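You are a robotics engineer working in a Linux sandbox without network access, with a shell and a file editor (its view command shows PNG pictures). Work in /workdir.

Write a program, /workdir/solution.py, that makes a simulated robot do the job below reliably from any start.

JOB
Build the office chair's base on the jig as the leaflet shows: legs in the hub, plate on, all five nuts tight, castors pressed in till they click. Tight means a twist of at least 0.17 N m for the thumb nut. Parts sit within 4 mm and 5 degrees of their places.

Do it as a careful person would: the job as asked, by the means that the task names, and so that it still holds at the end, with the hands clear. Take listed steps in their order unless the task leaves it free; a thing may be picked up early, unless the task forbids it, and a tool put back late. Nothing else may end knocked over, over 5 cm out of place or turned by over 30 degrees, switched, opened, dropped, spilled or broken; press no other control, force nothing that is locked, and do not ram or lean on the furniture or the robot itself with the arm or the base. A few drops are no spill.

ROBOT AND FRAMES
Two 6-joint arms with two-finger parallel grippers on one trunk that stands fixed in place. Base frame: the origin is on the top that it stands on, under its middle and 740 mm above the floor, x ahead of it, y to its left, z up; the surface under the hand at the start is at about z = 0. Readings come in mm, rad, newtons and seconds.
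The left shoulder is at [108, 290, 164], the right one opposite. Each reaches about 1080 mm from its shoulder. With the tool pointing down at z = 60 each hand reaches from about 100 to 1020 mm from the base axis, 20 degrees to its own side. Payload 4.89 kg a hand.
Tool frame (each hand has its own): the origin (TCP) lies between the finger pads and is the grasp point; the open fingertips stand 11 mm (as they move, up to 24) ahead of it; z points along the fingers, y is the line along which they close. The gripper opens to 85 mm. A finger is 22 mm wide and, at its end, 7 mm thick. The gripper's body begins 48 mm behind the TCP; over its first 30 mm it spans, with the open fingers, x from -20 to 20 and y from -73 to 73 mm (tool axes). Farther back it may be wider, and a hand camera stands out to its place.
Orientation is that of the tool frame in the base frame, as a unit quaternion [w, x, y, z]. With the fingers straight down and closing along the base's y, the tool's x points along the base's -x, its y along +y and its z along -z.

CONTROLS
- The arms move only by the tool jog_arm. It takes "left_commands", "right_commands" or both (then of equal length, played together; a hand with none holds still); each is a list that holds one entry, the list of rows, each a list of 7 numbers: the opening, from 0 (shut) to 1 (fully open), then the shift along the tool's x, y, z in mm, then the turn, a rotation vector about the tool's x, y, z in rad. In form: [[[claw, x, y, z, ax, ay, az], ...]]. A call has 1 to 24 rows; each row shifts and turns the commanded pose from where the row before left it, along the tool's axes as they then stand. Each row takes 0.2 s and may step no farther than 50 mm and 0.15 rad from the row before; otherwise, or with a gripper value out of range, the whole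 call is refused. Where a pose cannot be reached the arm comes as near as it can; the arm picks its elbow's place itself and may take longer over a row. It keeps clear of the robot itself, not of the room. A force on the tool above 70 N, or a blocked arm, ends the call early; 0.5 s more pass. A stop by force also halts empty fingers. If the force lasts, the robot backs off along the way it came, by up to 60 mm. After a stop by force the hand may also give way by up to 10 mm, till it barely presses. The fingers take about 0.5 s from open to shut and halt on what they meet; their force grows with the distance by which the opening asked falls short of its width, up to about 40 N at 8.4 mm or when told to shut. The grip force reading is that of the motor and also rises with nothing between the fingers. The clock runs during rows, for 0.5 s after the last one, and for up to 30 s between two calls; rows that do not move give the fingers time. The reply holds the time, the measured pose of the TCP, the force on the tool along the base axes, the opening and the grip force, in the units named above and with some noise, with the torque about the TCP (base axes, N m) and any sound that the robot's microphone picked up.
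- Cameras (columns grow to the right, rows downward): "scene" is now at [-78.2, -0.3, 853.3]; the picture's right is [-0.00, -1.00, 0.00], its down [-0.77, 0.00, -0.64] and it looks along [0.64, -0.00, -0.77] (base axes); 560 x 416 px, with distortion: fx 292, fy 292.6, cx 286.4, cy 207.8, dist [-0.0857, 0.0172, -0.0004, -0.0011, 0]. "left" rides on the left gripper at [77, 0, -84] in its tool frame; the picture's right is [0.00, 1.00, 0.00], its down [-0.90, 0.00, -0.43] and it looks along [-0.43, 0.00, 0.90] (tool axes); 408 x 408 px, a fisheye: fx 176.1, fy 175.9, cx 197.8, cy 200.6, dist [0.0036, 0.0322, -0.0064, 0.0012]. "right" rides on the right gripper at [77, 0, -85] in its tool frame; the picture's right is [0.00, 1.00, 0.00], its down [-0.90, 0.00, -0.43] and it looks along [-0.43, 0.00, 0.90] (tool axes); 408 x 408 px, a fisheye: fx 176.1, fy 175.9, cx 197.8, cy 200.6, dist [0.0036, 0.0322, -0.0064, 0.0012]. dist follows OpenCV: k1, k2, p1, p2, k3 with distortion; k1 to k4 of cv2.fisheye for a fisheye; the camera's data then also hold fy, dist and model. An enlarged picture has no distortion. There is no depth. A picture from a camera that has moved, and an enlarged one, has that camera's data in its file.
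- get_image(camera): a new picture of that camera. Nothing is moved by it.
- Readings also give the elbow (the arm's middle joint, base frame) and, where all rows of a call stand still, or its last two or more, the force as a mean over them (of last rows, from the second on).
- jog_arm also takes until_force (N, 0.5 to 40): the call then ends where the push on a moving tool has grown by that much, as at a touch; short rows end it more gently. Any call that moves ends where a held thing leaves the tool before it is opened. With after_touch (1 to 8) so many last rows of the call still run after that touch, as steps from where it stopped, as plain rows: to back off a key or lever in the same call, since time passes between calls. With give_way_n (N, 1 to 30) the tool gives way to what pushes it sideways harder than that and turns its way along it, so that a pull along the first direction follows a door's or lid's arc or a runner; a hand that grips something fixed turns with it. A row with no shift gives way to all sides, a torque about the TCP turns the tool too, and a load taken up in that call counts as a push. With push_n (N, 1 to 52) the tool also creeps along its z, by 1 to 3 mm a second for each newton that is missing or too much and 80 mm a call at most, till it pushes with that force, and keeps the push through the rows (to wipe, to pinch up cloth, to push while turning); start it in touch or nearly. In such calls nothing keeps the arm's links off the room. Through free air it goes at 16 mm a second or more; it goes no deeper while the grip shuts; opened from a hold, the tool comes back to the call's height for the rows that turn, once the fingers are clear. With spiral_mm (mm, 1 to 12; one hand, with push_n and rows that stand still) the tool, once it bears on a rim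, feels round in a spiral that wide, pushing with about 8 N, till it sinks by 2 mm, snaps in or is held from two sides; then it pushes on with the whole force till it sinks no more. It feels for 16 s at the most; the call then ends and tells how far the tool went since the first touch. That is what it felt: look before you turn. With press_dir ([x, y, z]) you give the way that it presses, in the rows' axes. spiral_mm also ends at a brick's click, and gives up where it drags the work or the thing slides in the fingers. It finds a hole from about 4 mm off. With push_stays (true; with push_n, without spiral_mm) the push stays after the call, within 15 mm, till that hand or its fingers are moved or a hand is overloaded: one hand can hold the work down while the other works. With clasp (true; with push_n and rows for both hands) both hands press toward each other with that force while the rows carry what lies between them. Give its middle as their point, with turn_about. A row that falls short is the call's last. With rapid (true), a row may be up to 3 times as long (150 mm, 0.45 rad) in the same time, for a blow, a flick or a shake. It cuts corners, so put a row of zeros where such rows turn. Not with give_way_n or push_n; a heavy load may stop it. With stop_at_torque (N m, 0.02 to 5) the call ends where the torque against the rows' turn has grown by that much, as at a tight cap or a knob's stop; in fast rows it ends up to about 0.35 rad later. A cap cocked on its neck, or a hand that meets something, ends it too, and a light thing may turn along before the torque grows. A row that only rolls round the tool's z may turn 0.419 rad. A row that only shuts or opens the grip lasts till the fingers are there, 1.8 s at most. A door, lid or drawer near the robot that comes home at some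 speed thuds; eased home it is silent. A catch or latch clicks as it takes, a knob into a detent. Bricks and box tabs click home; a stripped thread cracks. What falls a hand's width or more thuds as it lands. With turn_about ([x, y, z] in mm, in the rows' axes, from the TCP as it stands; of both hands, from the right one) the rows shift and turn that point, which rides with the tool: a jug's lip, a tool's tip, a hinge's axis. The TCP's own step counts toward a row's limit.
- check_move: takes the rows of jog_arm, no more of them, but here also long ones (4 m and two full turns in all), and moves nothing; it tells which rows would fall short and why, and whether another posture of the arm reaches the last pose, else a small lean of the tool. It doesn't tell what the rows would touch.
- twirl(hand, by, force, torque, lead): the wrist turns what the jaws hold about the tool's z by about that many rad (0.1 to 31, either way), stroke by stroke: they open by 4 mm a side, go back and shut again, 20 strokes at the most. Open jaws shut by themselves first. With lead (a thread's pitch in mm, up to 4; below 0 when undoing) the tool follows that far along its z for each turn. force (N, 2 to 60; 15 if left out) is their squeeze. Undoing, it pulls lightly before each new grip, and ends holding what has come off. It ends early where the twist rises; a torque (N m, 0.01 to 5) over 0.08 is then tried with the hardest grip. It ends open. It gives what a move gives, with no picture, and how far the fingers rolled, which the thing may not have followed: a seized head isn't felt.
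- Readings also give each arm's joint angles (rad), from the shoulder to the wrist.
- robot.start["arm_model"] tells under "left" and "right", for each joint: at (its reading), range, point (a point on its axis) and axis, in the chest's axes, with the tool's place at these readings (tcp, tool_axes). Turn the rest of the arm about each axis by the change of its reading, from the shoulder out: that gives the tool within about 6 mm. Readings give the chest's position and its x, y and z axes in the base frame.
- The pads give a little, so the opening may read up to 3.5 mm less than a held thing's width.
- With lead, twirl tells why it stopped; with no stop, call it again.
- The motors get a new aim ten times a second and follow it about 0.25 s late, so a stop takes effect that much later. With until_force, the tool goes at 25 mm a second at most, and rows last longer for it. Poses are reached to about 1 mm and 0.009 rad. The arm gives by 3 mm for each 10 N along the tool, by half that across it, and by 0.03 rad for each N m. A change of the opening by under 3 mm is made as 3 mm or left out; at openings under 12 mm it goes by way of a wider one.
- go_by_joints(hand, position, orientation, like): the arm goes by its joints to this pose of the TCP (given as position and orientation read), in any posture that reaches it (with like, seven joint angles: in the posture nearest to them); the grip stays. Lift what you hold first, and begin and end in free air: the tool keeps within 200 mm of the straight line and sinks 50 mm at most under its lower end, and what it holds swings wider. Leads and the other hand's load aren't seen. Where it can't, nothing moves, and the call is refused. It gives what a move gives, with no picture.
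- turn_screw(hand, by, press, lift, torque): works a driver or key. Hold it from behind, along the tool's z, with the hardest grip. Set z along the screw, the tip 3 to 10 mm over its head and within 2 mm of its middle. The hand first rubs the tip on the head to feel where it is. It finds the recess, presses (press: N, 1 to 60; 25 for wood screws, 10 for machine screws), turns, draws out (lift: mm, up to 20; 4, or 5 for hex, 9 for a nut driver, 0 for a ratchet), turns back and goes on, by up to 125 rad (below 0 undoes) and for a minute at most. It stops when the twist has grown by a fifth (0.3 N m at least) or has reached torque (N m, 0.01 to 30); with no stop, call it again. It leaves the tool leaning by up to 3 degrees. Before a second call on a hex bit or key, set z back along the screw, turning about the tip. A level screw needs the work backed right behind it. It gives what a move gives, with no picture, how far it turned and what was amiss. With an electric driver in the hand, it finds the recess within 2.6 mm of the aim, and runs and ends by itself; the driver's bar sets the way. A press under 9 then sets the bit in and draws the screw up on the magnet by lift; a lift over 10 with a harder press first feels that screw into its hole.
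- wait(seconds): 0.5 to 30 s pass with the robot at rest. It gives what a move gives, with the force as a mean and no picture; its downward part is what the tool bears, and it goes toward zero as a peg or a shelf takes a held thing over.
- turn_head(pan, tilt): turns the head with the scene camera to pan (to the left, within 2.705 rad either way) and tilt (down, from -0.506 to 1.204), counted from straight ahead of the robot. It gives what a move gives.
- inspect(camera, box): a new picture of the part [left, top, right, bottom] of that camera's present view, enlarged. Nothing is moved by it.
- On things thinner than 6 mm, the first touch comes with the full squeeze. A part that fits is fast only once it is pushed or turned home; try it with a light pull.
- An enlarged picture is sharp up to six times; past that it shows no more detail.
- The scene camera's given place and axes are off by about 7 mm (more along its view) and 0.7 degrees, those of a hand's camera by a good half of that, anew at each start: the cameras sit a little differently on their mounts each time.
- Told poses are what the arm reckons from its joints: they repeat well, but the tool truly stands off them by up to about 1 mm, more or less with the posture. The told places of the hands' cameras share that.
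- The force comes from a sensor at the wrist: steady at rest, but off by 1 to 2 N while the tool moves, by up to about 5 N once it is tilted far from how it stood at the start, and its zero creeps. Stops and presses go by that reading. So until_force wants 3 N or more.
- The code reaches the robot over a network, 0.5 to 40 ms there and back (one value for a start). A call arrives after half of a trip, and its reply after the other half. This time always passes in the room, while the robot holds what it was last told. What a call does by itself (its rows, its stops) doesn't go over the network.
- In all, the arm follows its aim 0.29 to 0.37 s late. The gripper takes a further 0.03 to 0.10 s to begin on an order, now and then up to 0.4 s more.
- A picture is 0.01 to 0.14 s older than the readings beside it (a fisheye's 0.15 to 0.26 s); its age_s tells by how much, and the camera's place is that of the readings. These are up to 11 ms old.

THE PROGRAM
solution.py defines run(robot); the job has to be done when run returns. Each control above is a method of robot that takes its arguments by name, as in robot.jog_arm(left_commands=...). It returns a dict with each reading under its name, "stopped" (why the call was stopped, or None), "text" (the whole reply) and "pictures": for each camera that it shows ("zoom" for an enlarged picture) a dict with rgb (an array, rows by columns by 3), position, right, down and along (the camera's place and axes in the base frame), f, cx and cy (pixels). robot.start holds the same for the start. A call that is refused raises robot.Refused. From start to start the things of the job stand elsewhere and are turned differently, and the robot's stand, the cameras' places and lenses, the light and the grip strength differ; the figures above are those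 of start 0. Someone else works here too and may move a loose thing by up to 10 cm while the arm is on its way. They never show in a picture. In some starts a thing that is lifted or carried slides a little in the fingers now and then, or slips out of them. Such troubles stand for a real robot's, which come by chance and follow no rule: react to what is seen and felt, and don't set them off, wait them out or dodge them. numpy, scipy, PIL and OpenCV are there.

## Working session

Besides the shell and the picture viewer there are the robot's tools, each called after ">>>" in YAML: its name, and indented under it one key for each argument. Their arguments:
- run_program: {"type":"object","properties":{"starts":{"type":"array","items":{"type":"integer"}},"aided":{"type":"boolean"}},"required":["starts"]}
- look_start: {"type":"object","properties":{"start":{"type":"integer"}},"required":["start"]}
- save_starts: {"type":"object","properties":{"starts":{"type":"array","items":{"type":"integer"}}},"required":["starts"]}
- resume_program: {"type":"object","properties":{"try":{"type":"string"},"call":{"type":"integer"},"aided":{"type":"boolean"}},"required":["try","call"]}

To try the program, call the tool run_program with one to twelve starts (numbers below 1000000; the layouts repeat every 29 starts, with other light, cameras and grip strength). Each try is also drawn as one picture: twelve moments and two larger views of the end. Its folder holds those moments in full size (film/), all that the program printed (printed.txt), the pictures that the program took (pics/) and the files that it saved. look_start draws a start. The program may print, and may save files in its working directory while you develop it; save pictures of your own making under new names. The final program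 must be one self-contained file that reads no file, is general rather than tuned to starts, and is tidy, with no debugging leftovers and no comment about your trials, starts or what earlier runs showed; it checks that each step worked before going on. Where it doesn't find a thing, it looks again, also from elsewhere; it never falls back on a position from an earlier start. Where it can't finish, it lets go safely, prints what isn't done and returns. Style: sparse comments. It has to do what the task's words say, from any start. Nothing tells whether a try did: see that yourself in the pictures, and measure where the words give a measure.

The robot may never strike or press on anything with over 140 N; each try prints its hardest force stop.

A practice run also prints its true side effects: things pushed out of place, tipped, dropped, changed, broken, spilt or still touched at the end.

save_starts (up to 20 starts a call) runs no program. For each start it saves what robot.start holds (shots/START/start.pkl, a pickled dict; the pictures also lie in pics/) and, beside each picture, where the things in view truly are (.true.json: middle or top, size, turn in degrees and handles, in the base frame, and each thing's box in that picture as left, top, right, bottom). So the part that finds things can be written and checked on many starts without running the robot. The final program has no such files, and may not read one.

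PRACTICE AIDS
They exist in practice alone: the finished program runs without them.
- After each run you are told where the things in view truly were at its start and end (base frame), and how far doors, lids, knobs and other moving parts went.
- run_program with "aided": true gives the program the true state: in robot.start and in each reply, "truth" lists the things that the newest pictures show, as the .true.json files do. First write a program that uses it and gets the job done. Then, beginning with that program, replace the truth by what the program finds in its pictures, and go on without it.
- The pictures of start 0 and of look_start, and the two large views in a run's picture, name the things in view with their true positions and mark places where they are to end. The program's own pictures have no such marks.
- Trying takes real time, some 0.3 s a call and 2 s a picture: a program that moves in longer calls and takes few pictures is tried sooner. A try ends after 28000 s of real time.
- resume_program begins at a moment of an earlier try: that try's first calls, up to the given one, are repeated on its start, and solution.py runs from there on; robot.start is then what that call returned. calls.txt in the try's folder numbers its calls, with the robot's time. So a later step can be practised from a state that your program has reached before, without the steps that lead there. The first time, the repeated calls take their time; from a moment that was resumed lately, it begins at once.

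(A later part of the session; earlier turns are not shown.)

```bash
cd /workdir/dev && cat src/f_bench.py && cat hooks.py && cat e31.py
```

```text
# ---------------------------------------------------------------- finding things

def resting(shape, up):
    """The pose in which a shape lies on the plane z = 0 with this side up, its centre over the origin."""
    pose = frame((0, 0, 0), Rotation.align_vectors([[0, 0, 1]], [up])[0].as_matrix())
    x, y, _ = carry(pose, shape.centre)
    return shift(-x, -y, -carry(pose, shape.corners)[:, 2].min()) @ pose


def about(point, *turns):
    return [shift(*point) @ pose @ shift(*np.negative(point)) for pose in itertools.chain(*turns)]


@dataclass(eq=False)
class Kind:
    """How a kind of part is looked for. It may lie with any of ups on top, and is laid down with the first steady ones."""
    name: str
    shape: Shape
    count: int
    colour: str
    area: float
    bridge: int
    ups: list
    steady: int
    headings: range
    lookalikes: list
    span: float
    step: float
    distance: float


LEGS = Kind("leg", LEG, count=5, colour="dark", area=3500, bridge=4, span=48, step=6, distance=260,
            ups=[(-0.168, 0, 0.986), (0.04, 1, 0), (0.04, -1, 0), (0.09, 0, -1)], steady=1, headings=range(0, 360, 4),
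            lookalikes=[shift(x) for x in range(-36, 37, 3)])
PLATES = Kind("clamp plate", PLATE, count=1, colour="brass", area=3500, bridge=4, span=40, step=4, distance=220,
              ups=[(0, 0, 1)], steady=1, headings=range(0, 72, 6), lookalikes=[turn("z", angle) for angle in range(-36, 36)])
NUTS = Kind("thumb nut", NUT, count=5, colour="red", area=120, bridge=1, span=12, step=1.5, distance=170,
            ups=[(0, 0, 1), (0, 0, -1), (1, 0, 0)], steady=3, headings=range(0, 360, 15),
            lookalikes=[turn("z", angle) for angle in range(-20, 25, 5)])
CASTORS = Kind("castor", CASTOR, count=5, colour="dark", area=900, bridge=7, span=28, step=4, distance=200,
               ups=[(0, 1, 0), (0, -1, 0), *circle((0, 0, 0), "y", 1, np.arange(0, 360, 30))[1]], steady=2, headings=range(0, 360, 15),
               lookalikes=about(AXLE, (turn("y", angle) @ turn("z", flip) for angle in range(0, 360, 4) for flip in (0, 180))))
KINDS = {kind.shape: kind for kind in (LEGS, PLATES, NUTS, CASTORS)}
TABLE = np.array([(-470, 290), (-620, 645)])
CELL = 2.5
SURE, CERTAIN = 0.48, 0.78


class Bench:
    """The robot's latest readings, and where everything is."""

    def __init__(self, robot):
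        self.robot, self.reading, self.clicked = robot, robot.start, False
        self.lenses = robot.start["pictures"]
        self.arms = self.left, self.right = Arm(self, "left"), Arm(self, "right")
        self.room, self.jig, self.hub, self.leaflet = (Thing(shape, np.eye(4)) for shape in (ROOM, JIG, HUB, LEAFLET))
        self.things = [self.room, self.jig, self.hub, self.leaflet, Thing(MAST, np.eye(4))]

    def call(self, control, **arguments):
        try:
            reply = getattr(self.robot, control)(**arguments)
        except self.robot.Refused as refusal:
            raise Trouble(f"{control} was refused: {refusal}") from refusal
        self.reading = {**self.reading, **reply}
        for sound in re.findall("snap|click|pop", str(reply.get("heard"))):
            self.clicked = sound != "pop"
        return reply

    def body(self):
        return np.vstack([arm.body() for arm in self.arms])

    def nearer_arm(self, point):
        return self.left if point[1] > 0 else self.right

    def loose(self, kind=None):
        return [thing for thing in self.things if thing.loose and (kind is None or thing.shape is kind.shape)]

    def missing(self, kind):
        return kind.count - sum(thing.shape is kind.shape for thing in self.things)

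    def around(self, thing=None):
        """What may hide the thing."""
        return [other for other in self.things if other is not thing and other.shape not in (ROOM, MAST)]

    def set_hub(self, pose):
        self.hub.pose = shift(*pose[:2, 3], HUB_TOP) @ turn("z", heading(pose))
        self.jig.pose = self.room.pose = self.hub.pose @ shift(z=-HUB_TOP)

    def find_jig(self):
        pictures = [Picture(data, np.eye(4), self.body()) for data in self.lenses.values()]
        for _ in range(3):
            guesses = search(JIG, [shift(690) @ turn("z", angle) for angle in range(-32, 33, 8)], pictures, 240, 12, count=6)
            guesses = [fit(JIG, pose, pictures, (20, 20, 0.1, 0.1, 0.1, 8), (20, 12, 8)).pose @ shift(z=HUB_TOP) for pose in guesses]
            found = [fit(HUB, pose, [picture], (15, 15, 0.1, 0.1, 0.1, 3), (16, 10, 6)) for pose in guesses for picture in pictures]
            pose, share, _ = likeliest(found)
            if share > 0.55:
                self.set_hub(pose)
                return self.find_leaflet(pictures)
            pictures = [Picture(self.call("inspect", camera="scene", box=[110, 60, 450, 320])["pictures"]["zoom"], np.eye(4), self.body())]
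            pictures += [arm.picture() for arm in self.arms]
        raise Trouble("the jig was not found")

    def find_leaflet(self, pictures):
        poses = [self.jig.pose @ shift(-260) @ turn("z", angle) for angle in range(-24, 25, 3)]
        pose = search(LEAFLET, poses, pictures, 200, 10)[0]
        self.leaflet.pose = fit(LEAFLET, pose, pictures, (10, 10, 0.1, 0.1, 0.1, 2), (14, 10, 7)).pose

    def calibrate(self, arm):
        """Finds how the hand's camera sits on its mount, from views of the hub from all round."""
        top, pictures = self.hub.pose[:3, 3], []
        views = [(0, 0, roll, aside) for roll, aside in ((0, 0), (100, 50), (170, -40), (-100, 50), (0, -70), (0, 70))]
        views += [(side, 30, 0, 0) for side in (90, 180, 270)]
        poses = []
        for side, tilt, roll, aside in views:
            options = np.array([shift(*top) @ turn("z", side) @ turn("y", tilt + more) @ turn("z", roll - side) @ DOWN @ shift(-77, aside, -back)
                                for more in (0, -15, 15) for back in (135, 180, 230)])
            poses += list(options[arm.clearance(options, 85, self.things) > 8][:1])
        if len(poses) < 4:
            raise Trouble(f"the {arm.side} camera cannot be brought over the hub")
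        arm.claw, arm.mount, tops = 1.0, np.eye(4), []
        for pose in sorted(poses, key=lambda pose: arm.solve(pose[None])[0][0, 5]):
            arm.travel(pose)
            picture = arm.picture(self.hub.pose[:3, 3], 100)
            guess = search(HUB, [self.hub.pose @ turn("z", angle) for angle in (-6, -3, 0, 3, 6)], [picture], 30, 3)[0]
            seen = fit(HUB, guess, [picture], (5, 5, 4, 0.1, 0.1, 3)).pose
            if not pictures:
                self.set_hub(seen)
            pictures.append(picture)
            tops.append(carry(inv(picture.told), seen[:3, 3]))

        def misses(numbers):
            seen = [carry(picture.told @ twist(numbers[:6]), top) for picture, top in zip(pictures, tops)]
            return np.r_[np.ravel(seen - np.r_[numbers[6:], HUB_TOP]), numbers[:3] / 4, np.degrees(numbers[3:6]) / 0.5]

        numbers = least_squares(misses, np.r_[np.zeros(6), top[:2]], loss="soft_l1").x
        for picture in pictures:
            picture.mount = twist(numbers[:6])
        pose = frame((*numbers[6:], HUB_TOP), self.hub.pose[:3, :3])
        pose, share, _ = fit(HUB, pose, pictures, (8, 8, 0.3, 0.05, 0.05, 2), (4, 2.5, 1.5, 0.8, 0.8),
                             pivot=pose, mount_slack=(4, 4, 4, 0.5, 0.5, 0.5))
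        if share < 0.6:
            raise Trouble(f"the {arm.side} camera does not show the hub clearly")
        arm.mount = pictures[0].mount
        self.set_hub(pose)

    def ground(self, points):
        """The height of what is fixed under each point."""
        heights = np.arange(0.0, 100)
        columns = np.c_[np.repeat(points[:, :2], len(heights), axis=0), np.tile(heights, len(points)), np.zeros(len(heights) * len(points))]
        inside = gap(columns, [thing for thing in self.things if not thing.loose and thing.shape is not LEAFLET], 1.0) <= 0
        return (inside.reshape(len(points), -1) * heights).max(1)

    def possible(self, shape, pose, scenery):
        """Whether a part has room to be there."""
        inside = gap(placed(pose, shape.skin()), [self.room, *(thing for thing in scenery if not thing.loose)], 1.0) < -5
        return inside.mean() < 0.2 and gap(np.r_[carry(pose, shape.centre), 0][None], scenery)[0] > 2

    def recognise(self, kind, point, pictures, scenery):
        """The best fit of this kind of part near a point, in any way that it can lie."""
        grounds = self.ground(np.vstack([point, circle(point, "z", 0.7 * kind.shape.radius, np.arange(0, 360, 60))[0]]))
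        rests = [resting(kind.shape, up) for up in kind.ups]
        poses = [shift(*point[:2], height) @ turn("z", angle) @ rest for height in np.unique(6 * np.round(grounds / 6))
                 for rest in rests for angle in kind.headings]
        slack = (5, 5, 5, 5, 5, 10) if len(pictures) > 1 else (5, 5, 0.04 * kind.shape.radius, 4, 4, 10)
        found = [fit(kind.shape, pose, pictures, slack, kind.step * np.array([1.5, 1, 0.5, 0.25]), scenery)
                 for pose in search(kind.shape, poses, pictures, kind.span, kind.step, scenery, count=6)]
        best = likeliest(found).pose
        found += [fit(kind.shape, pose, pictures, slack, (2.5, 1.5, 1), scenery)
                  for pose in search(kind.shape, best @ np.array(kind.lookalikes), pictures, 1.5, 1.5, scenery)]
        return likeliest([each for each in found if self.possible(kind.shape, each.pose, scenery)] + [Fit(best, 0.0, -np.inf)])

    def patches(self, picture):
        """A map of the table from one picture: its cells' places, which are in view, and their colours."""
        cells = box(*(np.arange(*ends, CELL) for ends in TABLE), [18]).reshape(len(np.arange(*TABLE[0], CELL)), -1, 3)
        cells = carry(self.jig.pose, cells)
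        seen = unit(picture.eye - cells)[..., 2] > 0.55
        seen[seen] = picture.shows(cells[seen], [self.leaflet], skin=-12)
        seen = cv2.erode(seen.astype(np.uint8), np.ones((9, 9))) > 0
        image = sample(picture.smooth(1)[0], picture.project(cells)) ** 2 + 0.01
        bare = seen & (norm(cells[..., :2] - self.hub.pose[:2, 3], axis=2) > 270)
        red, green, blue = np.moveaxis(image / np.median(image[bare if bare.sum() > 500 else ...].reshape(-1, 3), axis=0), -1, 0)
        light = cv2.morphologyEx(np.float32(blue * seen), cv2.MORPH_CLOSE, cv2.getStructuringElement(cv2.MORPH_ELLIPSE, (29, 29)))
        colours = {"red": red > 1.55 * green, "brass": (green > 1.5 * blue) & (red < 1.5 * green) & (green < 1.15),
                   "dark": (green < 0.66 * light.clip(1)) & (red < 1.25 * green) & (blue > 0.75 * green)}
        return cells, seen, {kind: seen & (cv2.morphologyEx((colours[kind.colour] & seen).astype(np.uint8), cv2.MORPH_CLOSE,
                                                            np.ones((kind.bridge,) * 2)) > 0) for kind in KINDS.values()}

    def survey(self, arm):
        """Brings the loose things up to date with what the hand's camera sees from where it is."""
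        picture = arm.picture()
        cells, seen, colours = self.patches(picture)

        def tint(thing):
            """How much of the thing's outline has its colour; nan where little of it shows."""
            near = seen & (norm(cells - thing.centre, axis=2) < 2 * thing.shape.radius)
            near[near] = thing.hides(cells[near], picture.eye, 1.5)
            near[near] = picture.shows(cells[near], self.around(thing))
            return colours[KINDS[thing.shape]][near].mean() if near.sum() * CELL ** 2 > KINDS[thing.shape].area else np.nan

        for thing in self.loose():
            if thing is not arm.load and tint(thing) < 0.5:
                if fit(thing.shape, thing.pose, [picture], (2, 2, 1, 1, 1, 2), (4, 3), self.around(thing)).share < SURE:
                    self.things.remove(thing)
        for kind in KINDS.values():
            tried = []
            while self.missing(kind) and len(tried) < 6:
                point = self.blob(kind, picture, cells, colours[kind], tried)
                if point is None:
                    break
                pose, share, _ = self.recognise(kind, point, [arm.picture(point, kind.shape.radius + kind.span)], self.around())
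                thing = Thing(kind.shape, pose, loose=True)
                if share > CERTAIN or share > SURE and tint(thing) > 0.5:
                    self.things.append(thing)
                else:
                    tried.append(point)

    def blob(self, kind, picture, cells, mask, tried):
        """The middle of a patch of this kind's colour that nothing known accounts for."""
        mask = mask.copy()
        for thing in self.around():
            if thing.shape is HUB or thing.shape in KINDS and KINDS[thing.shape].colour == kind.colour:
                mask[mask] = ~thing.hides(cells[mask], picture.eye, -6)
        for point in tried:
            mask &= norm(cells - point, axis=2) > 0.8 * kind.span
        mask = cv2.morphologyEx(mask.astype(np.uint8), cv2.MORPH_OPEN, np.ones((3, 3) if kind is NUTS else (5, 5)))
        count, labels, stats, _ = cv2.connectedComponentsWithStats(mask)
        if count == 1 or stats[1:, cv2.CC_STAT_AREA].max() * CELL ** 2 < kind.area:
            return None
        patch = cells[labels == 1 + np.argmax(stats[1:, cv2.CC_STAT_AREA])]
        point = patch[np.argmax(norm(patch - patch.mean(0), axis=1))]
        for reach in (1.8, 1.1, 0.9):
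            point = patch[norm(patch - point, axis=1) < reach * kind.shape.radius].mean(0)
        return point


# ---- dev hooks
import pickle, time, base64, zlib, sys, traceback
np.set_printoptions(precision=1, suppress=True, linewidth=220)
import builtins, warnings
warnings.simplefilter('ignore')
LOG = open('log.txt', 'w')
def print(*a, **k):
    builtins.print(*a, file=LOG, flush=True)
    if not str(a[0]).startswith((' ', '==')): builtins.print(*a)
_call = Bench.call
NCALL = [0]
VERBOSE = [False]
DEG = np.array([1, 1, 1, 57.3, 57.3, 57.3])
T0 = time.time()
def call(self, control, **a):
    try: r = _call(self, control, **a)
    finally: NCALL[0] += 1
    if r.get('stopped') or r.get('heard') or 'push_n' in a or control == 'twirl' or VERBOSE[0] and control not in ('inspect', 'get_image'):
        side = 'left' if ('left_commands' in a or a.get('hand') == 'left' or a.get('camera') == 'left') else 'right'
        extra = [l[:150] for l in r['text'].split('\n') if not l.startswith(('left_', 'right_', 'chest', 'head', 'time:', 'truth', 'left joints allow', 'right joints allow'))]
        extra = [l.replace('the force on the tool changed by as much as was asked', 'TOUCH').split('; the commanded')[0] for l in extra]
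        g = self.reading
        print(f"    #{NCALL[0]} t={r['time']} {control} {({k: v for k, v in a.items() if 'commands' not in k and k != 'press_dir'})} p={g[side+'_position']} F={g[side+'_ft_force']} w={g[side+'_gripper_width']} g={g[side+'_grasp_force']} {extra}")
    return r
Bench.call = call
_pic = Picture.__init__
def pinit(self, data, mount, balls):
    _pic(self, data, mount, balls); self.n = NCALL[0]
    d = dict(data); d['rgb'] = cv2.imencode('.jpg', d['rgb'], [cv2.IMWRITE_JPEG_QUALITY, 98])[1]
    pickle.dump((d, mount, balls), open(f'p{NCALL[0]:04d}.pkl', 'wb'))
Picture.__init__ = pinit
NAMES = {LEG: 'leg', PLATE: 'plate', NUT: 'nut', CASTOR: 'castor'}
ALLN = {**NAMES, HUB: 'hub', LEAFLET: 'leaflet', JIG: 'jig'}
def show(T): return f"{T[:3,3]} ypr {Rotation.from_matrix(T[:3,:3]).as_euler('ZYX', degrees=True)}"
def checkpoint(j, label):
    b = j.bench; parts = [t for t in b.things if t.shape in NAMES]
    st = dict(hub=b.hub.pose, leaflet=b.leaflet.pose, home=j.leaflet_home, left=len(j.steps), mounts=[a.mount for a in b.arms], n=NCALL[0],
              lenses={h: (b.lenses[h]['cx'], b.lenses[h]['cy'], b.lenses[h]['f']) for h in ('left', 'right')},
              things=[(NAMES[t.shape], t.pose, t.loose) for t in parts],
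              dislikes=[(a.side, NAMES[s], k, j.dislikes[a, g]) for a in b.arms for s in NAMES for k, g in enumerate(GRASPS[s]) if j.dislikes[a, g]],
              arms=[(a.claw, a.aim, parts.index(a.load) if a.load in parts else None, a.hold) for a in b.arms])
    pickle.dump(st, open(f'cp_{label}.pkl', 'wb'))
def restore(j):
    b = j.bench; st = pickle.loads(zlib.decompress(base64.b64decode(STATE))); NCALL[0] = st['n']; shapes = {v: k for k, v in NAMES.items()}
    b.set_hub(st['hub']); b.leaflet.pose = st['leaflet']; j.leaflet_home = st['home']; del j.steps[:len(j.steps) - st['left']]
    ts = [Thing(shapes[n], T, l) for n, T, l in st['things']]; b.things += ts
    b.lenses = {h: dict(cx=c[0], cy=c[1], f=c[2], rgb=range(408)) for h, c in st['lenses'].items()}
    for side, s, k, v in st['dislikes']: j.dislikes[getattr(b, side), GRASPS[shapes[s]][k]] = v
    for a, m, (claw, aim, load, hold) in zip(b.arms, st['mounts'], st['arms']):
        a.mount, a.claw, a.aim, a.hold = m, claw, aim, hold; a.load = None if load is None else ts[load]
        if a.load: a.grasp = Grasp(inv(hold), a.width, 0)
BENCH = [None]
def near(shape, pose):
    c = carry(pose, shape.centre); ts = [t for t in BENCH[0].reading.get('truth', []) if ALLN.get(shape, '?') in t['name']]
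    if not ts: return ''
    t = min(ts, key=lambda t: norm(t['centre'] - c))
    return f"| est-true {c - t['centre']} yaw {t['yaw']} tilt {t['tilt']}"
_rec = Bench.recognise
def rec(self, kind, point, pictures, scenery):
    t0 = time.time(); r = _rec(self, kind, point, pictures, scenery); pose, share, ev = r
    print('    recognise', kind.name, [p.n for p in pictures], '->', show(pose), f'{share:.2f} {ev:.0f}', near(kind.shape, pose), f'{time.time()-t0:.1f}s'); return r
Bench.recognise = rec
_fit = fit
def fit(shape, pose, pictures, *a, **k):
    r = _fit(shape, pose, pictures, *a, **k); f = sys._getframe(1)
    if f.f_code.co_name == '<listcomp>': f = f.f_back
    who = f.f_code.co_name
    if who in ('fitted', 'study', 'glance', 'measure_hold', 'hover', 'tighten', 'find_leaflet', 'calibrate', 'confirm'):
        step = untwist(inv(pose) @ r.pose) * DEG; step[:3] = carry(r.pose, shape.centre) - carry(pose, shape.centre)
        print('   ', who, ALLN[shape], [p.n for p in pictures], step, f'{r.share:.2f} {r.evidence:.0f}', near(shape, r.pose) if shape in NAMES else show(r.pose) if who != 'hover' else '')
    return r
def logged(cls, method, text=lambda *a: '', after=None):
    f = getattr(cls, method)
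    def g(*a, **k):
        print(f'  {method} #{NCALL[0]}', text(*a)); r = f(*a, **k)
        if after: print('   ->', after(r, *a))
        return r
    setattr(cls, method, g)
def about_move(j):
    m = j.move
    return '' if m is None else f'cost {m.cost:.1f} w {m.grasp.width} g {show(m.grasp.pose)} to {"table" if m.place.base is None else "seat"} {show(m.place.pose)}'
logged(Hands, 'take', lambda j, arm, thing, grasp: f'{arm.side} {name(thing)} at {thing.centre} {about_move(j)}', lambda r, j, arm, *a: f'width {arm.width}')
logged(Hands, 'insert', after=lambda r, j, arm, place: f'depth {untwist(inv(place.pose) @ arm.pose @ arm.hold) * DEG}')
for m in ('start_thread', 'set_down', 'press_home', 'tighten', 'slide_leaflet'): logged(Hands, m)
logged(Job, 'lay_down')
logged(Hands, 'look_at', lambda j, p, d: f'{p} {d}')
logged(Job, 'put_aside', lambda j, t: f'{name(t)} {t.centre}')
logged(Job, 'make_room', lambda j, m, *a: f'cost {m.cost:.1f}')
_attempt = Job.attempt
def attempt(self, label, *a):
    checkpoint(self, label.replace(' ', '')); b = self.bench
    print(f'== {label} call {NCALL[0]} t={b.reading["time"]} real {time.time()-T0:.0f} missing', [b.missing(k) for k in KINDS.values()], flush=True)
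    if STOP and label.startswith(STOP): return False
    return _attempt(self, label, *a)
Job.attempt = attempt
_init = Job.__init__
def init(self, robot):
    _init(self, robot); BENCH[0] = self.bench
    if STATE: restore(self)
Job.__init__ = init
STOP = None
logged(Hands, 'swivel', after=lambda r, j, arm, place: f'{r} F {arm.read("ft_force")} T {arm.read("ft_torque")}')
logged(Job, 'roll_over')
_weigh = Arm.weigh
def weigh(self):
    r = _weigh(self); print(f'    weigh #{NCALL[0]} p={self.read("position")} F={self.read("ft_force")}'); return r
Arm.weigh = weigh
def run(robot):
    j = Job(robot); b = j.bench
    def topple(leg):
        j.study(b.right, leg); rolls = [r for r in about(LEG.centre, [turn('x', 74), turn('x', -74)]) if lean(leg.pose @ r) > lean(leg.pose)]
        spots = [Place(leg.pose)] + j.open_places(leg, leg.pose[2, :3])
        j.put_down(leg, [Place(shift(z=z) @ s.pose @ r, cost=z / 5) for s in spots if abs(lean(s.pose) - lean(leg.pose)) < 20 for r in rolls for z in (12, 24, 36, 48)])
        j.study(b.right, leg); print('TOPPLED lean', lean(leg.pose), near(LEG, leg.pose))
    for st in j.steps[:4]: j.attempt(*st)
    leg = b.loose(LEGS)[0]
    for _ in range(2): j.attempt('topple', topple, leg)
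    j.attempt(*j.steps[4]); j.attempt(*j.steps[5])
    for k in range(2):
        nut = b.loose(NUTS)[0]; others = b.loose(NUTS)[1:]
        for o in others: o.loose = False
        goals = [p for p in j.open_places(nut) if lean(p.pose) > 170]
        def flip():
            for _ in range(4):
                j.study(b.left, nut); print('NUT lean', lean(nut.pose), near(NUT, nut.pose))
                if lean(nut.pose) > 160: return
                m = j.move = j.best_move(b.things, [nut], goals); j.carry_to(m.arm, nut, m.grasp, m.place)
        j.attempt('flip', flip); j.attempt(*j.steps[6 + k])
        for o in others: o.loose = True
```

```bash
cd /workdir/dev && cat src/a_geometry.py src/b_shapes.py src/c_models.py
```

```text
"""Builds the office chair's base on the jig: legs, clamp plate, thumb nuts, castors.

Lengths are in mm and poses are 4 x 4 matrices in the robot's base frame. Parts are found by fitting
edge models to the pictures, and every grasp and path is checked against a model of the bench.
"""
import contextlib
import itertools
import re
from collections import Counter, namedtuple
from dataclasses import dataclass

import cv2
import numpy as np
from scipy.optimize import least_squares
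from scipy.spatial import ConvexHull
from scipy.spatial.transform import Rotation


class Trouble(Exception):
    """A step did not work."""


# ---------------------------------------------------------------- geometry

def shift(x=0.0, y=0.0, z=0.0):
    pose = np.eye(4)
    pose[:3, 3] = x, y, z
    return pose


def turn(axis, degrees):
    i, j = {"x": (1, 2), "y": (2, 0), "z": (0, 1)}[axis]
    c, s = np.cos(np.radians(degrees)), np.sin(np.radians(degrees))
    pose = np.eye(4)
    pose[i, i], pose[i, j], pose[j, i], pose[j, j] = c, -s, s, c
    return pose


def frame(position, rotation):
    pose = shift(*position)
    pose[:3, :3] = rotation
    return pose


def twist(vector):
    return frame(vector[:3], Rotation.from_rotvec(vector[3:]).as_matrix())


def untwist(pose):
    return np.r_[pose[:3, 3], Rotation.from_matrix(pose[:3, :3]).as_rotvec()]


def carry(pose, points):
    """Points (n, 3) moved by a pose, or by each of a stack of poses."""
    points = np.asarray(points, float)
    moved = points @ np.swapaxes(pose[..., :3, :3], -1, -2)
    return moved + (pose[..., :3, 3] if points.ndim == 1 else pose[..., None, :3, 3])


def unit(vector):
    vector = np.asarray(vector, float)
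    return vector / np.maximum(np.linalg.norm(vector, axis=-1, keepdims=True), 1e-9)


def heading(pose):
    return np.degrees(np.arctan2(pose[1, 0], pose[0, 0]))


def lean(pose):
    return np.degrees(np.arccos(np.clip(pose[..., 2, 2], -1, 1)))


def apart(a, b):
    """Distance and angle in degrees between two poses."""
    step = untwist(inv(a) @ b)
    return np.linalg.norm(step[:3]), np.degrees(np.linalg.norm(step[3:]))


inv = np.linalg.inv
norm = np.linalg.norm
DOWN = turn("y", 180)


# ---------------------------------------------------------------- shapes

def box(x, y, z):
    return np.array(list(itertools.product(x, y, z)), float)


def circle(centre, axis, radius, angles):
    """Points on a circle about a coordinate axis, with their outward directions."""
    k = "xyz".index(axis)
    outward = np.zeros((len(angles), 3))
    outward[:, (k + 1) % 3], outward[:, (k + 2) % 3] = np.cos(np.radians(angles)), np.sin(np.radians(angles))
    return np.asarray(centre, float) + radius * outward, outward


def drum(centre, axis, radius, ends, sides=16):
    along = np.eye(3)["xyz".index(axis)]
    rim = circle(centre, axis, radius, np.arange(sides) * 360 / sides)[0]
    return np.vstack([rim + end * along for end in ends])


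class Shape:
    """Convex solids for hiding and clearance, and the edges that show in a picture."""

    def __init__(self, spacing=4.0):
        self.spacing = spacing
        self.solids, self.tubes = [], []
        self.corners, self.edges = np.zeros((0, 3)), np.zeros((0, 9))

    def solid(self, points):
        hull = ConvexHull(points)
        self.solids.append((np.unique(hull.equations.round(5), axis=0), hull.min_bound, hull.max_bound))
        self.corners = np.vstack([self.corners, hull.points[hull.vertices]])
        self.centre = (self.corners.min(0) + self.corners.max(0)) / 2
        self.radius = norm(self.corners - self.centre, axis=1).max()
        return self

    def _samples(self, a, b):
        count = max(1, round(norm(b - a) / self.spacing))
        points = a + (b - a) * ((np.arange(count) + 0.5) / count)[:, None]
        return np.c_[points, np.tile(unit(b - a), (count, 1)), np.zeros((count, 3))]

    def line(self, *points, bright=(0, 0, 0)):
        """bright points to the lighter side where that is known."""
        points = np.array(points, float)
        rows = np.vstack([self._samples(a, b) for a, b in zip(points, points[1:])])
        rows[:, 6:] = bright
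        self.edges = np.vstack([self.edges, rows])

    def ring(self, centre, axis, radius, span=(0, 360), bright=0):
        """bright is 1 where the outside is known to be the lighter side, -1 for the inside."""
        turns = (span[1] - span[0]) / 360
        count = round(turns * max(12, 2 * np.pi * radius / self.spacing))
        points, outward = circle(centre, axis, radius, span[0] + 360 * turns * (np.arange(count) + 0.5) / count)
        tangents = np.cross(np.eye(3)["xyz".index(axis)], outward)
        self.edges = np.vstack([self.edges, np.c_[points, tangents, bright * outward]])

    def tube(self, a, b, radius, arc=(0, 0, 0)):
        """A round outline; where it is not a whole tube, arc points from the axis to its chord, in radii."""
        self.tubes.append((self._samples(np.array(a, float), np.array(b, float)), radius, np.array(arc)))

    def skin(self):
        """Points on the surface, as balls of no size."""
        points = np.vstack([self.corners[::1 + len(self.corners) // 60], self.edges[::1 + len(self.edges) // 60, :3]])
        return np.c_[points, np.zeros(len(points))]

    def hides(self, points, eye, skin=0.5):
        rays = eye - points
        hidden = np.zeros(len(points), bool)
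        for planes, _, _ in self.solids:
            height = points @ planes[:, :3].T + planes[:, 3] + skin
            rate = rays @ planes[:, :3].T + 1e-9
            crossing = -height / rate
            enter = np.where(rate < 0, crossing, 0).max(1).clip(0)
            hidden |= enter < np.where(rate > 0, crossing, 1).min(1).clip(None, 1)
        return hidden

    def outline(self, eye):
        """Rows of point, tangent and lighter side for the edges seen from eye, in the shape's frame."""
        rows = [self.edges]
        for samples, radius, arc in self.tubes:
            sight = eye - samples[0, :3]
            sight -= samples[0, 3:6] * (sight @ samples[0, 3:6])
            cosine = min(radius / max(norm(sight), 1e-6), 1.0)
            for side in (-1, 1):
                offset = cosine * unit(sight) + side * np.sqrt(1 - cosine ** 2) * np.cross(samples[0, 3:6], unit(sight))
                if offset @ arc >= arc @ arc:
                    rows.append(samples + np.r_[radius * offset, np.zeros(6)])
        rows = np.vstack(rows)
        return rows[~self.hides(rows[:, :3], eye)]

    def distance(self, points, reach):
        """A lower bound of the distance to the surface, below zero inside; looked at up to reach."""
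        distance = np.full(len(points), np.inf)
        near = np.flatnonzero(norm(points - self.centre, axis=1) < self.radius + reach)
        for planes, low, high in self.solids:
            outside = norm(np.maximum(low - points[near], points[near] - high).clip(0), axis=1)
            close = outside < reach[near]
            gap = (points[near[close]] @ planes[:, :3].T + planes[:, 3]).max(1)
            gap = np.where(gap > 0, np.maximum(gap, outside[close]), gap)
            distance[near[close]] = np.minimum(distance[near[close]], gap)
        return distance


# ---------------------------------------------------------------- the parts and the bench

FIFTHS = [turn("z", 72 * k) for k in range(5)]
HUB_TOP = 62.0
STUD = turn("z", 36) @ shift(57.3)
SOCKET = shift(253.1, 0, 20.7)
AXLE = np.array([20.0, 0.0, 35.0])


def leg_shape():
    """In the hub's frame, as mounted along x."""
    shape = Shape(5)
    cuts = [(38.8, 18.5, 0, -39), (75.8, 12, 0, -39), (93.3, 24, 1.9, -29.4), (240.8, 17.75, 13.3, -5.1)]
    for pair in zip(cuts, cuts[1:]):
        shape.solid(np.vstack([box([x], [-half, half], [top, foot]) for x, half, top, foot in pair]))
    socket = SOCKET[:3, 3]
    shape.solid(drum(socket, "z", 17.8, (-25, 0)))
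    shape.ring(socket, "z", 17.8)
    shape.ring(socket, "z", 5.6, bright=1)
    shape.tube(socket - (0, 0, 20), socket, 17.8)
    shape.line((38.8, -18.5, 0), (38.8, 18.5, 0))

    def deck(x, y):
        return x, y, np.interp(x, (93.3, 240.8), (1.9, 13.3))

    for side in (-1, 1):
        shape.line(*[(x, side * half, top) for x, half, top, _ in cuts])
        shape.line(*[(x, side * half, foot) for x, half, _, foot in cuts])
        shape.line((38.8, side * 18.5, 0), (38.8, side * 18.5, -39))
        shape.line(deck(98.2, side * 15), deck(228.3, side * 15), bright=(0, side, 0))
        for near in 98.2 + 33.08 * np.arange(4):
            far = near + 30.88
            shape.line(deck(near, side * 2), deck(near, side * 13), bright=(-1, 0, 0))
            shape.line(deck(far, side * 2), deck(far, side * 13), bright=(1, 0, 0))
    return shape


def plate_shape():
    shape = Shape(5)
    shape.solid(drum((0, 0, 0), "z", 74, (0, 3), 30)).solid(drum((0, 0, 0), "z", 28, (3, 17)))
    shape.ring((0, 0, 3), "z", 74)
    shape.ring((0, 0, 17), "z", 28)
    shape.ring((0, 0, 17), "z", 25)
    for fifth in FIFTHS:
        shape.ring(carry(fifth @ STUD, (0, 0, 3)), "z", 3.5)
    return shape


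def nut_shape():
    shape = Shape(2)
    shape.solid(drum((0, 0, 0), "z", 11.6, (9.5, 21))).solid(drum((0, 0, 0), "z", 6.7, (0, 9.5)))
    angles = np.arange(33) * 360 / 32
    lobes = circle((0, 0, 0), "z", 11.75 + 0.55 * np.cos(np.radians(8 * angles))[:, None], angles)[0]
    for height in (9.5, 21):
        shape.line(*(lobes + (0, 0, height)))
    shape.ring((0, 0, 0), "z", 6.7)
    shape.tube((0, 0, 0), (0, 0, 9.5), 6.7)
    return shape


def castor_shape():
    """From the collar's seat, z toward the wheels and y along their axle."""
    shape = Shape(3)
    hood = circle(AXLE, "y", 28.5, np.linspace(93, 242, 7))[0]
    for side in (-1, 1):
        across = np.array([0, side, 0])
        shape.solid(np.vstack([drum(AXLE, "y", 25, (12 * side, 17 * side), 20), drum(AXLE, "y", 23.2, (7.4 * side, 24 * side), 20)]))
        shape.ring(AXLE + 24 * across, "y", 23.3, bright=-1)
        shape.ring(AXLE + 24 * across, "y", 17.6, bright=1)
        shape.ring(AXLE + 22 * across, "y", 28.5, (93, 242))
        shape.ring(AXLE + 7.4 * across, "y", 23.1, (-80, 80))
        shape.tube(AXLE + 9.5 * across, AXLE + 21.5 * across, 24.8)
    shape.solid(np.vstack([hood + (0, 22, 0), hood - (0, 22, 0)]))
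    shape.tube(AXLE - (0, 22, 0), AXLE + (0, 22, 0), 28.5, arc=(hood[[0, -1]].mean(0) - AXLE) / 28.5)
    for end in (*hood[[0, -1]], *circle(AXLE, "y", 26, (93, 242))[0]):
        shape.line(end - (0, 22, 0), end + (0, 22, 0))
    shape.solid(drum((0, 0, 0), "z", 5.5, (-22, 0), 10)).solid(drum((0, 0, 0), "z", 8.4, (0, 33), 10))
    shape.tube((0, 0, -19), (0, 0, 0), 5.5)
    shape.tube((0, 0, 2), (0, 0, 26), 8.3)
    for height, radius in ((-22, 3.8), (2, 8.3)):
        shape.ring((0, 0, height), "z", radius)
    return shape


def hub_shape():
    """From the middle of its top."""
    shape = Shape(4)
    shape.solid(drum((0, 0, 0), "z", 74, (-HUB_TOP, -40), 20))
    shape.solid(np.vstack([carry(fifth, box([38.3], [-19.2, 19.2], [-40, 0])) for fifth in FIFTHS]))
    shape.ring((0, 0, -3.8), "z", 23.1)
    for k, fifth in enumerate(FIFTHS):
        shape.line(*carry(fifth, [(72.8, -13.3, 0), (38.3, -19.2, 0), (38.3, 19.2, 0), (72.8, 13.3, 0)]))
        shape.ring((0, 0, 0), "z", 74, (72 * k + 10.4, 72 * k + 61.6))
        wedge = np.vstack([circle((0, 0, 0), "z", 74, np.linspace(10.4, 61.6, 5))[0],
                           circle((0, 0, 0), "z", 42.8, [26.6, 45.4])[0]])
        shape.solid(carry(fifth, np.vstack([wedge, wedge - (0, 0, 40)])))
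        shape.solid(carry(fifth @ STUD, drum((0, 0, 0), "z", 3, (0, 10), 6)))
    return shape


def jig_shape():
    """The board, its five blocks and the strip beside it, from the table under the hub."""
    shape = Shape(12)
    shape.solid(np.vstack([carry(fifth, box([-218], [-150, 150], [0, 12])) for fifth in FIFTHS]))
    for fifth in FIFTHS:
        shape.solid(carry(fifth, box([206, 241], [-20, 20], [12, 47])))
        shape.line(*carry(fifth, [(-218, -140, 12), (-218, 140, 12)]))
    return shape.solid(box([-223, 156], [316, 354], [0, 28.5]))


def leaflet_shape():
    """The leaflet on its stand, from the middle of its lower edge."""
    shape = Shape(14)
    shape.solid(np.vstack([box([0, -3], [-210, 210], [4]), box([-151, -154], [-210, 210], [263])]))
    shape.solid(box([-190, 0], [-210, 210], [0, 4]))
    shape.line((0, -210, 4), (-151, -210, 263), (-151, 210, 263), (0, 210, 4), (0, -210, 4))
    shape.line((-20, -210, 4), (-190, -210, 4), (-190, 210, 4), (-20, 210, 4))
    for side in (-131, 131):
        shape.solid(np.vstack([box([-180, 0], [side - 1, side + 1], [4]), box([-122], [side - 1, side + 1], [205])]))
        shape.line((-40, side + np.sign(side), 4), (-180, side + np.sign(side), 4))
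    return shape


LEG, PLATE, NUT, CASTOR = leg_shape(), plate_shape(), nut_shape(), castor_shape()
HUB, JIG, LEAFLET = hub_shape(), jig_shape(), leaflet_shape()
ROOM = Shape().solid(box([-2000, 2000], [-2000, 2000], [-100, 0])).solid(box([-2000, 2000], [-900, -630], [0, 2000]))
MAST = Shape().solid(box([-160, 20], [-60, 60], [0, 950]))
PARKED = Shape().solid(box([270, 510], [-480, -235], [365, 700]))
```

```bash
cd /workdir/dev && cat src/d_vision.py; cat build.py; cat ed.py; cat lib.py
```

```text
# ---------------------------------------------------------------- seeing

@dataclass(eq=False)
class Thing:
    shape: Shape
    pose: np.ndarray
    loose: bool = False

    @property
    def centre(self):
        return carry(self.pose, self.shape.centre)

    def hides(self, points, eye, skin=0.5):
        rays = unit(eye - points)
        near = norm(np.cross(self.centre - points, rays), axis=1) < self.shape.radius + abs(skin)
        local = inv(self.pose)
        near[near] = self.shape.hides(carry(local, points[near]), carry(local, eye), skin)
        return near


class Picture:
    def __init__(self, data, mount, balls):
        """mount corrects the camera's told pose; balls (x, y, z, radius) stand for the robot."""
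        self.data, self.mount = data, mount
        self.told = frame(data["position"], np.transpose([data["right"], data["down"], data["along"]]))
        self.balls = balls[norm(balls[:, :3] - self.eye, axis=1) > balls[:, 3] + 15]
        self.tones = np.sqrt(data["rgb"].astype(np.float32) / 255)
        self.blurred = {}

    @property
    def eye(self):
        return (self.told @ self.mount)[:3, 3]

    def project(self, points, nudge=np.eye(4)):
        data, pose = self.data, self.told @ self.mount @ nudge
        x, y, z = np.moveaxis((points - pose[:3, 3]) @ pose[:3, :3], -1, 0)
        if data.get("model") == "fisheye":
            radius = np.hypot(x, y) + 1e-9
            angle = np.arctan2(radius, z)
            gain = angle * np.polyval([*data["dist"][3::-1], 1], np.minimum(angle, 1.6) ** 2) / radius
        else:
            gain = 1 / np.maximum(z, 1e-3)
            if data.get("model"):
                gain *= np.polyval([*data["dist"][1::-1], 1], np.minimum((x * x + y * y) * gain ** 2, 2))
        return np.stack([data["cx"] + data["f"] * gain * x, data["cy"] + data.get("fy", data["f"]) * gain * y], -1)

    def scale(self, point):
        """Pixels to the millimetre."""
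        return self.data["f"] / norm(point - self.eye)

    def frames(self, pixels):
        inside = np.all((pixels > 4) & (pixels < np.array(self.tones.shape[1::-1]) - 5), axis=-1)
        if self.data.get("model") == "fisheye":
            inside &= norm(pixels - (self.data["cx"], self.data["cy"]), axis=-1) < 0.46 * len(self.tones)
        return inside

    def shows(self, points, scenery=(), skin=0.5):
        shown = self.frames(self.project(points))
        rays, toward = points[shown] - self.eye, self.balls[:, :3] - self.eye
        depth = np.clip(unit(rays) @ toward.T, 0, norm(rays, axis=1)[:, None])
        miss = (toward ** 2).sum(1) - 2 * depth * (unit(rays) @ toward.T) + depth ** 2
        shown[shown] = np.all(miss > (self.balls[:, 3] + 2) ** 2, axis=1)
        for thing in scenery:
            shown[shown] = ~thing.hides(points[shown], self.eye, skin)
        return shown

    def smooth(self, grain):
        """The blurred picture and the noise of a difference across that grain."""
        if grain not in self.blurred:
            image = cv2.GaussianBlur(self.tones, (0, 0), 0.8 * grain)
            noise = np.percentile(norm(image[::3, 2 * grain:] - image[::3, :-2 * grain], axis=2), 30)
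            self.blurred[grain] = image, noise
        return self.blurred[grain]

    def edges(self, shape, pose, scenery):
        """The shape's edge rows that this picture should show, in the shape's frame."""
        rows = shape.outline(carry(inv(pose), self.eye))
        return rows[self.shows(carry(pose, rows[:, :3]), scenery)]

    def trace(self, rows, pose):
        """Pixels of edge rows, the direction across each, and whether that is known to be the lighter side."""
        pixels = self.project(carry(pose, rows[:, :3]))
        along = unit(self.project(carry(pose, rows[:, :3] + 0.1 * rows[:, 3:6])) - pixels)
        across = along[:, ::-1] * (-1, 1)
        lighter = ((self.project(carry(pose, rows[:, :3] + 0.1 * rows[:, 6:])) - pixels) * across).sum(1)
        return pixels, across * np.where(lighter < 0, -1, 1)[:, None], np.any(rows[:, 6:], axis=1)


def sample(image, pixels):
    pixels = pixels.astype(np.float32)
    return cv2.remap(image, pixels[..., 0], pixels[..., 1], cv2.INTER_CUBIC, borderMode=cv2.BORDER_REPLICATE)


def match(picture, rows, pose, window):
    """For each edge row the likeliest edge within window pixels: its place, the way across it and its weight."""
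    pixels, across, sided = picture.trace(rows, pose)
    grain = max(1, round(window / 5))
    image, noise = picture.smooth(grain)
    steps = np.arange(-window - grain, window + 1.1 * grain, grain / 4)
    probes = pixels[:, None] + steps[:, None] * across[:, None]
    profile = np.mean([sample(image, probes + k * grain * across[:, None, ::-1] * (-1, 1)) for k in (-2, -1, 0, 1, 2)], axis=0)
    change, steps = profile[:, 8:] - profile[:, :-8], steps[5:-5]
    strength = norm(change, axis=2) * ((change.sum(2) > 0) | ~sided[:, None])
    before, middle, after = strength[:, :-2], strength[:, 1:-1], strength[:, 2:]
    peaks = (middle - 1.5 * noise - 0.005).clip(0) * (middle >= before) * (middle > after)
    best = np.arange(len(rows)), np.argmax(np.sqrt(peaks) * np.exp(-(steps / window) ** 2), axis=1)
    vertex = (before - after)[best] / np.minimum(2 * (before - 2 * middle + after)[best], -1e-6)
    offset = steps[best[1]] + grain / 4 * vertex.clip(-1, 1)
    return pixels + offset[:, None] * across, across, (peaks[best] / 0.03).clip(0, 1)


Fit = namedtuple("Fit", "pose share evidence")


def likeliest(fits):
    return max(fits, key=lambda found: found.evidence)


def fit(shape, pose, pictures, slack, windows=(5, 3, 1.5, 0.8), scenery=(), pivot=None, mount_slack=None):
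    """Lays the shape's edges onto the pictures; gives the pose and how well the edges are met.

    slack is how far the pose may be off about the pivot (mm and degrees). With mount_slack the pictures' mount
    is corrected as well.
    """
    pivot = shift(*carry(pose, shape.centre)) if pivot is None else pivot
    slack = np.r_[slack, [] if mount_slack is None else mount_slack]
    slack = np.where(np.arange(len(slack)) % 6 < 3, slack, np.radians(slack))
    numbers, start = np.zeros(len(slack)), inv(pivot) @ pose

    def misses(numbers):
        now = pivot @ twist(numbers[:6] * slack[:6]) @ start
        nudge = np.eye(4) if mount_slack is None else twist(numbers[6:] * slack[6:])
        return np.concatenate([((picture.project(carry(now, rows[:, :3]), nudge) - found) * across).sum(1)
                               for picture, rows, found, across, _, _ in views])

    for window in windows:
        views = []
        for picture in pictures:
            rows = picture.edges(shape, pose, scenery)
            if len(rows) >= 12:
                scale = picture.scale(pivot[:3, 3])
                width = max(2.0, window * scale)
                views.append((picture, rows, *match(picture, rows, pose, width),
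                              np.tile([width, 0.3 + 0.15 * scale, min(1.0, 30 / len(rows))], (len(rows), 1))))
        if not views:
            return Fit(pose, 0.0, -np.inf)
        weights = np.concatenate([view[4] for view in views])
        width, error, share = np.vstack([view[5] for view in views]).T
        for _ in range(3):
            miss = misses(numbers)
            slopes = np.transpose([(misses(numbers + 1e-3 * step) - miss) / 1e-3 for step in np.eye(len(slack))])
            trust = weights * share / error ** 2 / (1 + (3 * miss / width) ** 2)
            numbers -= np.linalg.solve(slopes.T * trust @ slopes + np.eye(len(slack)), slopes.T * trust @ miss + numbers)
        pose = pivot @ twist(numbers[:6] * slack[:6]) @ start
        if mount_slack is not None:
            for picture in pictures:
                picture.mount = picture.mount @ twist(numbers[6:] * slack[6:])
            miss, numbers[6:] = misses(np.r_[numbers[:6], np.zeros(6)]), 0
        else:
            miss = misses(numbers)
    met = np.sqrt(weights) * (abs(miss) < 2 * error)
    return Fit(pose, float(met.mean()), float((met - 0.45).sum() - (numbers ** 2).sum()))


def search(shape, poses, pictures, span, step, scenery=(), count=4):
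    """The best few of these poses, each tried at level offsets of up to span."""
    ticks = np.arange(-span, span + step / 2, step)
    offsets = box(ticks, ticks, [0])
    scores, counts = np.zeros((len(poses), len(offsets))), np.zeros((len(poses), len(offsets)))
    ways = circle((0, 0, 0), "z", 1, np.arange(16) * 22.5)[1][:, :2].astype(np.float32)
    for picture in pictures:
        reach = max(1, round(0.7 * step * picture.scale(carry(poses[0], shape.centre))))
        image, noise = picture.smooth(max(1, reach // 3))
        slope = np.stack([cv2.Sobel(image.sum(2), cv2.CV_32F, *order) for order in ((1, 0), (0, 1))], -1) * max(1, reach // 3) / 7
        size = norm(slope, axis=2, keepdims=True) + 1e-6
        answer = np.sqrt(((size - 2 * noise - 0.005) / 0.1).clip(0, 1)) * (slope @ ways.T / size).clip(0) ** 8
        answer = cv2.dilate(answer, cv2.getStructuringElement(cv2.MORPH_ELLIPSE, (2 * reach + 1,) * 2))
        answer = np.dstack([answer, np.maximum(answer, np.roll(answer, 8, axis=2))]) - 0.7 * answer.mean(2, keepdims=True)
        for k, pose in enumerate(poses):
            rows = picture.edges(shape, pose, scenery) if span < shape.radius / 2 else shape.outline(carry(inv(pose), picture.eye))
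            rows = rows[::1 + len(rows) // 150]
            _, across, sided = picture.trace(rows, pose)
            pixels = picture.project(carry(pose, rows[:, :3]) + offsets[:, None]).round()
            inside = picture.frames(pixels)
            u, v = np.moveaxis((pixels * inside[..., None]).astype(int), -1, 0)
            scores[k] += (answer[v, u, np.argmax(across @ ways.T, axis=1) + 16 * ~sided] * inside).sum(1)
            counts[k] += inside.sum(1)
    scores /= counts + 0.2 * counts.max() + 1
    best = []
    for index in np.argsort(-scores, axis=None)[:400]:
        k, j = divmod(index, len(offsets))
        pose = shift(*offsets[j]) @ poses[k]
        if len(best) < count and all(norm(carry(pose, shape.corners) - carry(other, shape.corners), axis=1).max() > 3 * step
                                     for other in best):
            best.append(pose)
    return best
import glob,sys,base64,zlib
src=''.join(open(f).read() for f in sorted(glob.glob('/workdir/dev/src/[a-z]_*.py')))
args=sys.argv[1:]
if args and args[0]!='final':
    src+=open('/workdir/dev/hooks.py').read()
    cp=[a for a in args if a.endswith('.pkl')]
    src+='\nSTATE = %r\n'%(base64.b64encode(zlib.compress(open(cp[0],'rb').read())) if cp else None)
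    for a in args:
        if a.endswith('.py'): src+=open(a).read()
compile(src,'s','exec'); open('/workdir/solution.py','w').write(src); print(len(src.split('\n')),'lines')
def sub(f,a,b):
    f='/workdir/dev/src/'+f; s=open(f).read(); assert s.count(a)==1,(f,s.count(a),a); open(f,'w').write(s.replace(a,b))
def between_(f,a,b,new):
    f='/workdir/dev/src/'+f; s=open(f).read(); i=s.index(a); j=s.index(b,i); open(f,'w').write(s[:i]+new+s[j:])
import glob,pickle,sys,time,os
HERE=os.path.dirname(os.path.abspath(__file__))
exec(compile(''.join(open(f).read() for f in sorted(glob.glob(HERE+'/src/[a-z]_*.py'))),'allsrc','exec'))
np.set_printoptions(precision=2,suppress=True,linewidth=190)
sys.path.insert(0,HERE+'/..')
def load(f): return pickle.load(open(f,'rb'))
def overlay(pic,items,sc=1.0,gam=0.7,crop=None):
    im=(255*(pic.data['rgb']/255.)**gam).astype('uint8'); im=cv2.resize(im,None,fx=sc,fy=sc,interpolation=cv2.INTER_CUBIC)
    for sh,T in items:
        for u,v in (pic.project(carry(T,pic.edges(sh,T,())[:,:3]))+.5)*sc-.5: cv2.circle(im,(int(round(u*8)),int(round(v*8))),6,(0,255,0),-1,cv2.LINE_AA,3)
    return im if crop is None else im[crop[1]:crop[3],crop[0]:crop[2]]
def sheet(ims,cols,out=HERE+'/../pics/m.png'):
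    w=max(i.shape[1] for i in ims); h=max(i.shape[0] for i in ims); W=np.zeros((h*((len(ims)+cols-1)//cols),w*cols,3),'uint8')
    for k,i in enumerate(ims): W[k//cols*h:k//cols*h+i.shape[0],k%cols*w:k%cols*w+i.shape[1]]=i
    cv2.imwrite(out,W[...,::-1])
def told(s,h):
    q=s[h+'_orientation']; return frame(s[h+'_position'],Rotation.from_quat([*q[1:],q[0]]).as_matrix())
def jq(s,h): return np.delete(s[h+'_joint angles'],2)[None]
def robot_balls(s):
    out=[]
    for h in('left','right'):
        b=hand_balls(s[h+'_gripper_width']); out+=[Linkage(h).balls(jq(s,h))[0],np.c_[carry(told(s,h),b[:,:3]),b[:,3]]]
    return np.vstack(out)
def true_things(n):
    import json; out={}
    for c in ('scene','left','right'):
        for t in json.load(open(f'{HERE}/../shots/{n}/pics/000_{c}.true.json'))['things']: out[(t['name'],tuple(t['centre']))]=t
    return [out[k] for k in sorted(out)]
def true_hub(n):
    L=[t['centre'] for t in true_things(n) if t['name']=='base leg']; return np.array([min(l[0] for l in L)+195,L[0][1]+401,62])
class FakeRobot:
    def __init__(s,n): s.start=load(f'{HERE}/../shots/{n}/start.pkl')
def rundir(run): return glob.glob(f'{HERE}/../runs/{run[0]:03d}_start{run[1]}' if isinstance(run,tuple) else f'{HERE}/../runs/{run:03d}_*')[0]
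def getpic(run,n):
    d,m,b=load(f'{rundir(run)}/p{n:04d}.pkl'); d['rgb']=cv2.imdecode(d['rgb'],1); return Picture(d,m,b)
SH={'leg':LEG,'plate':PLATE,'nut':NUT,'castor':CASTOR}
def bench_at(run,name,n=0):
    st=load(f'{rundir(run)}/cp_{name}.pkl'); b=Bench(FakeRobot(n)); b.set_hub(st['hub']); b.leaflet.pose=st['leaflet']
    b.things+=[Thing(SH[k],T,l) for k,T,l in st['things']]; return b
def show(T): return f"{T[:3,3]} ypr {Rotation.from_matrix(T[:3,:3]).as_euler('ZYX', degrees=True)}"
def maskim(b,p):
    cells,seen,col=b.patches(p); im=255*(sample(p.data['rgb'],p.project(cells))/255)**.7*np.where(seen,1,.4)[...,None]
    for k,c in((NUTS,(255,0,255)),(PLATES,(255,255,0)),(CASTORS,(0,255,255))): im[col[k]]=im[col[k]]*.6+np.array(c)*.4
    return im.astype('uint8')[::-1,::-1]
def true_bench(n):
    b=Bench(FakeRobot(n)); b.set_hub(shift(*true_hub(n))); b.leaflet.pose=load(HERE+'/leaflets.pkl')[n]
    for t in true_things(n):
        c=shift(*t['centre'])@turn('z',t['yaw'])
        if 'leg' in t['name']: sh,T=LEG,shift(t['centre'][0],t['centre'][1]-151,53.3)@turn('z',90)@turn('y',9.7)
        elif 'plate' in t['name']: sh,T=PLATE,c@turn('z',-18)@shift(z=-8.5)
        elif 'nut' in t['name']: sh,T=NUT,c@shift(z=-10.5)
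        else: sh=CASTOR; T=c@(turn('x',90) if t['tilt']>60 else turn('y',t['tilt']))@shift(*-CASTOR.centre)
        b.things.append(Thing(sh,T,True))
    return b
def nm(t): return KINDS[t.shape].name if t.shape in KINDS else {ROOM:'room',JIG:'jig',HUB:'hub',LEAFLET:'leaflet',MAST:'mast'}[t.shape]
def why(arm,shape,poses,things,top=3):
    out=[]
    for P in poses:
      for g in GRASPS[shape]:
        T=P@g.pose
        if 180-lean(T)>78: continue
        M=np.array([shift(z=up)@T@shift(z=-back) for back,up in ((0,0),(BACK,0),(0,BACK),(BACK/2,0),(0,BACK/2))])
        q,ok=arm.solve(M)
        if not ok.all(): continue
        out.append((arm.clearance(M,g.width+PLAY,things,most=20.).min(),M,g,q))
    out.sort(key=lambda o:-o[0]); print('  ',arm.side,len(out),'reachable')
    for c,M,g,q in out[:top]:
        res=[]
        for t in things:
            A=arm.balls(q); Hn=placed(M,hand_balls(g.width+PLAY))
            ga=gap(A.reshape(-1,4),[t]).reshape(A.shape[:2]); gh=gap(Hn.reshape(-1,4),[t]).reshape(Hn.shape[:2])
            if ga.min()<6: res.append((nm(t),'arm',round(ga.min()),tuple(map(int,np.unravel_index(ga.argmin(),ga.shape)))))
            if gh.min()<3: res.append((nm(t),'hand',round(gh.min()),tuple(map(int,np.unravel_index(gh.argmin(),gh.shape)))))
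        print('     ',round(c,1),'w',g.width,'z',M[0][:3,2],'q',q[0],res)
```

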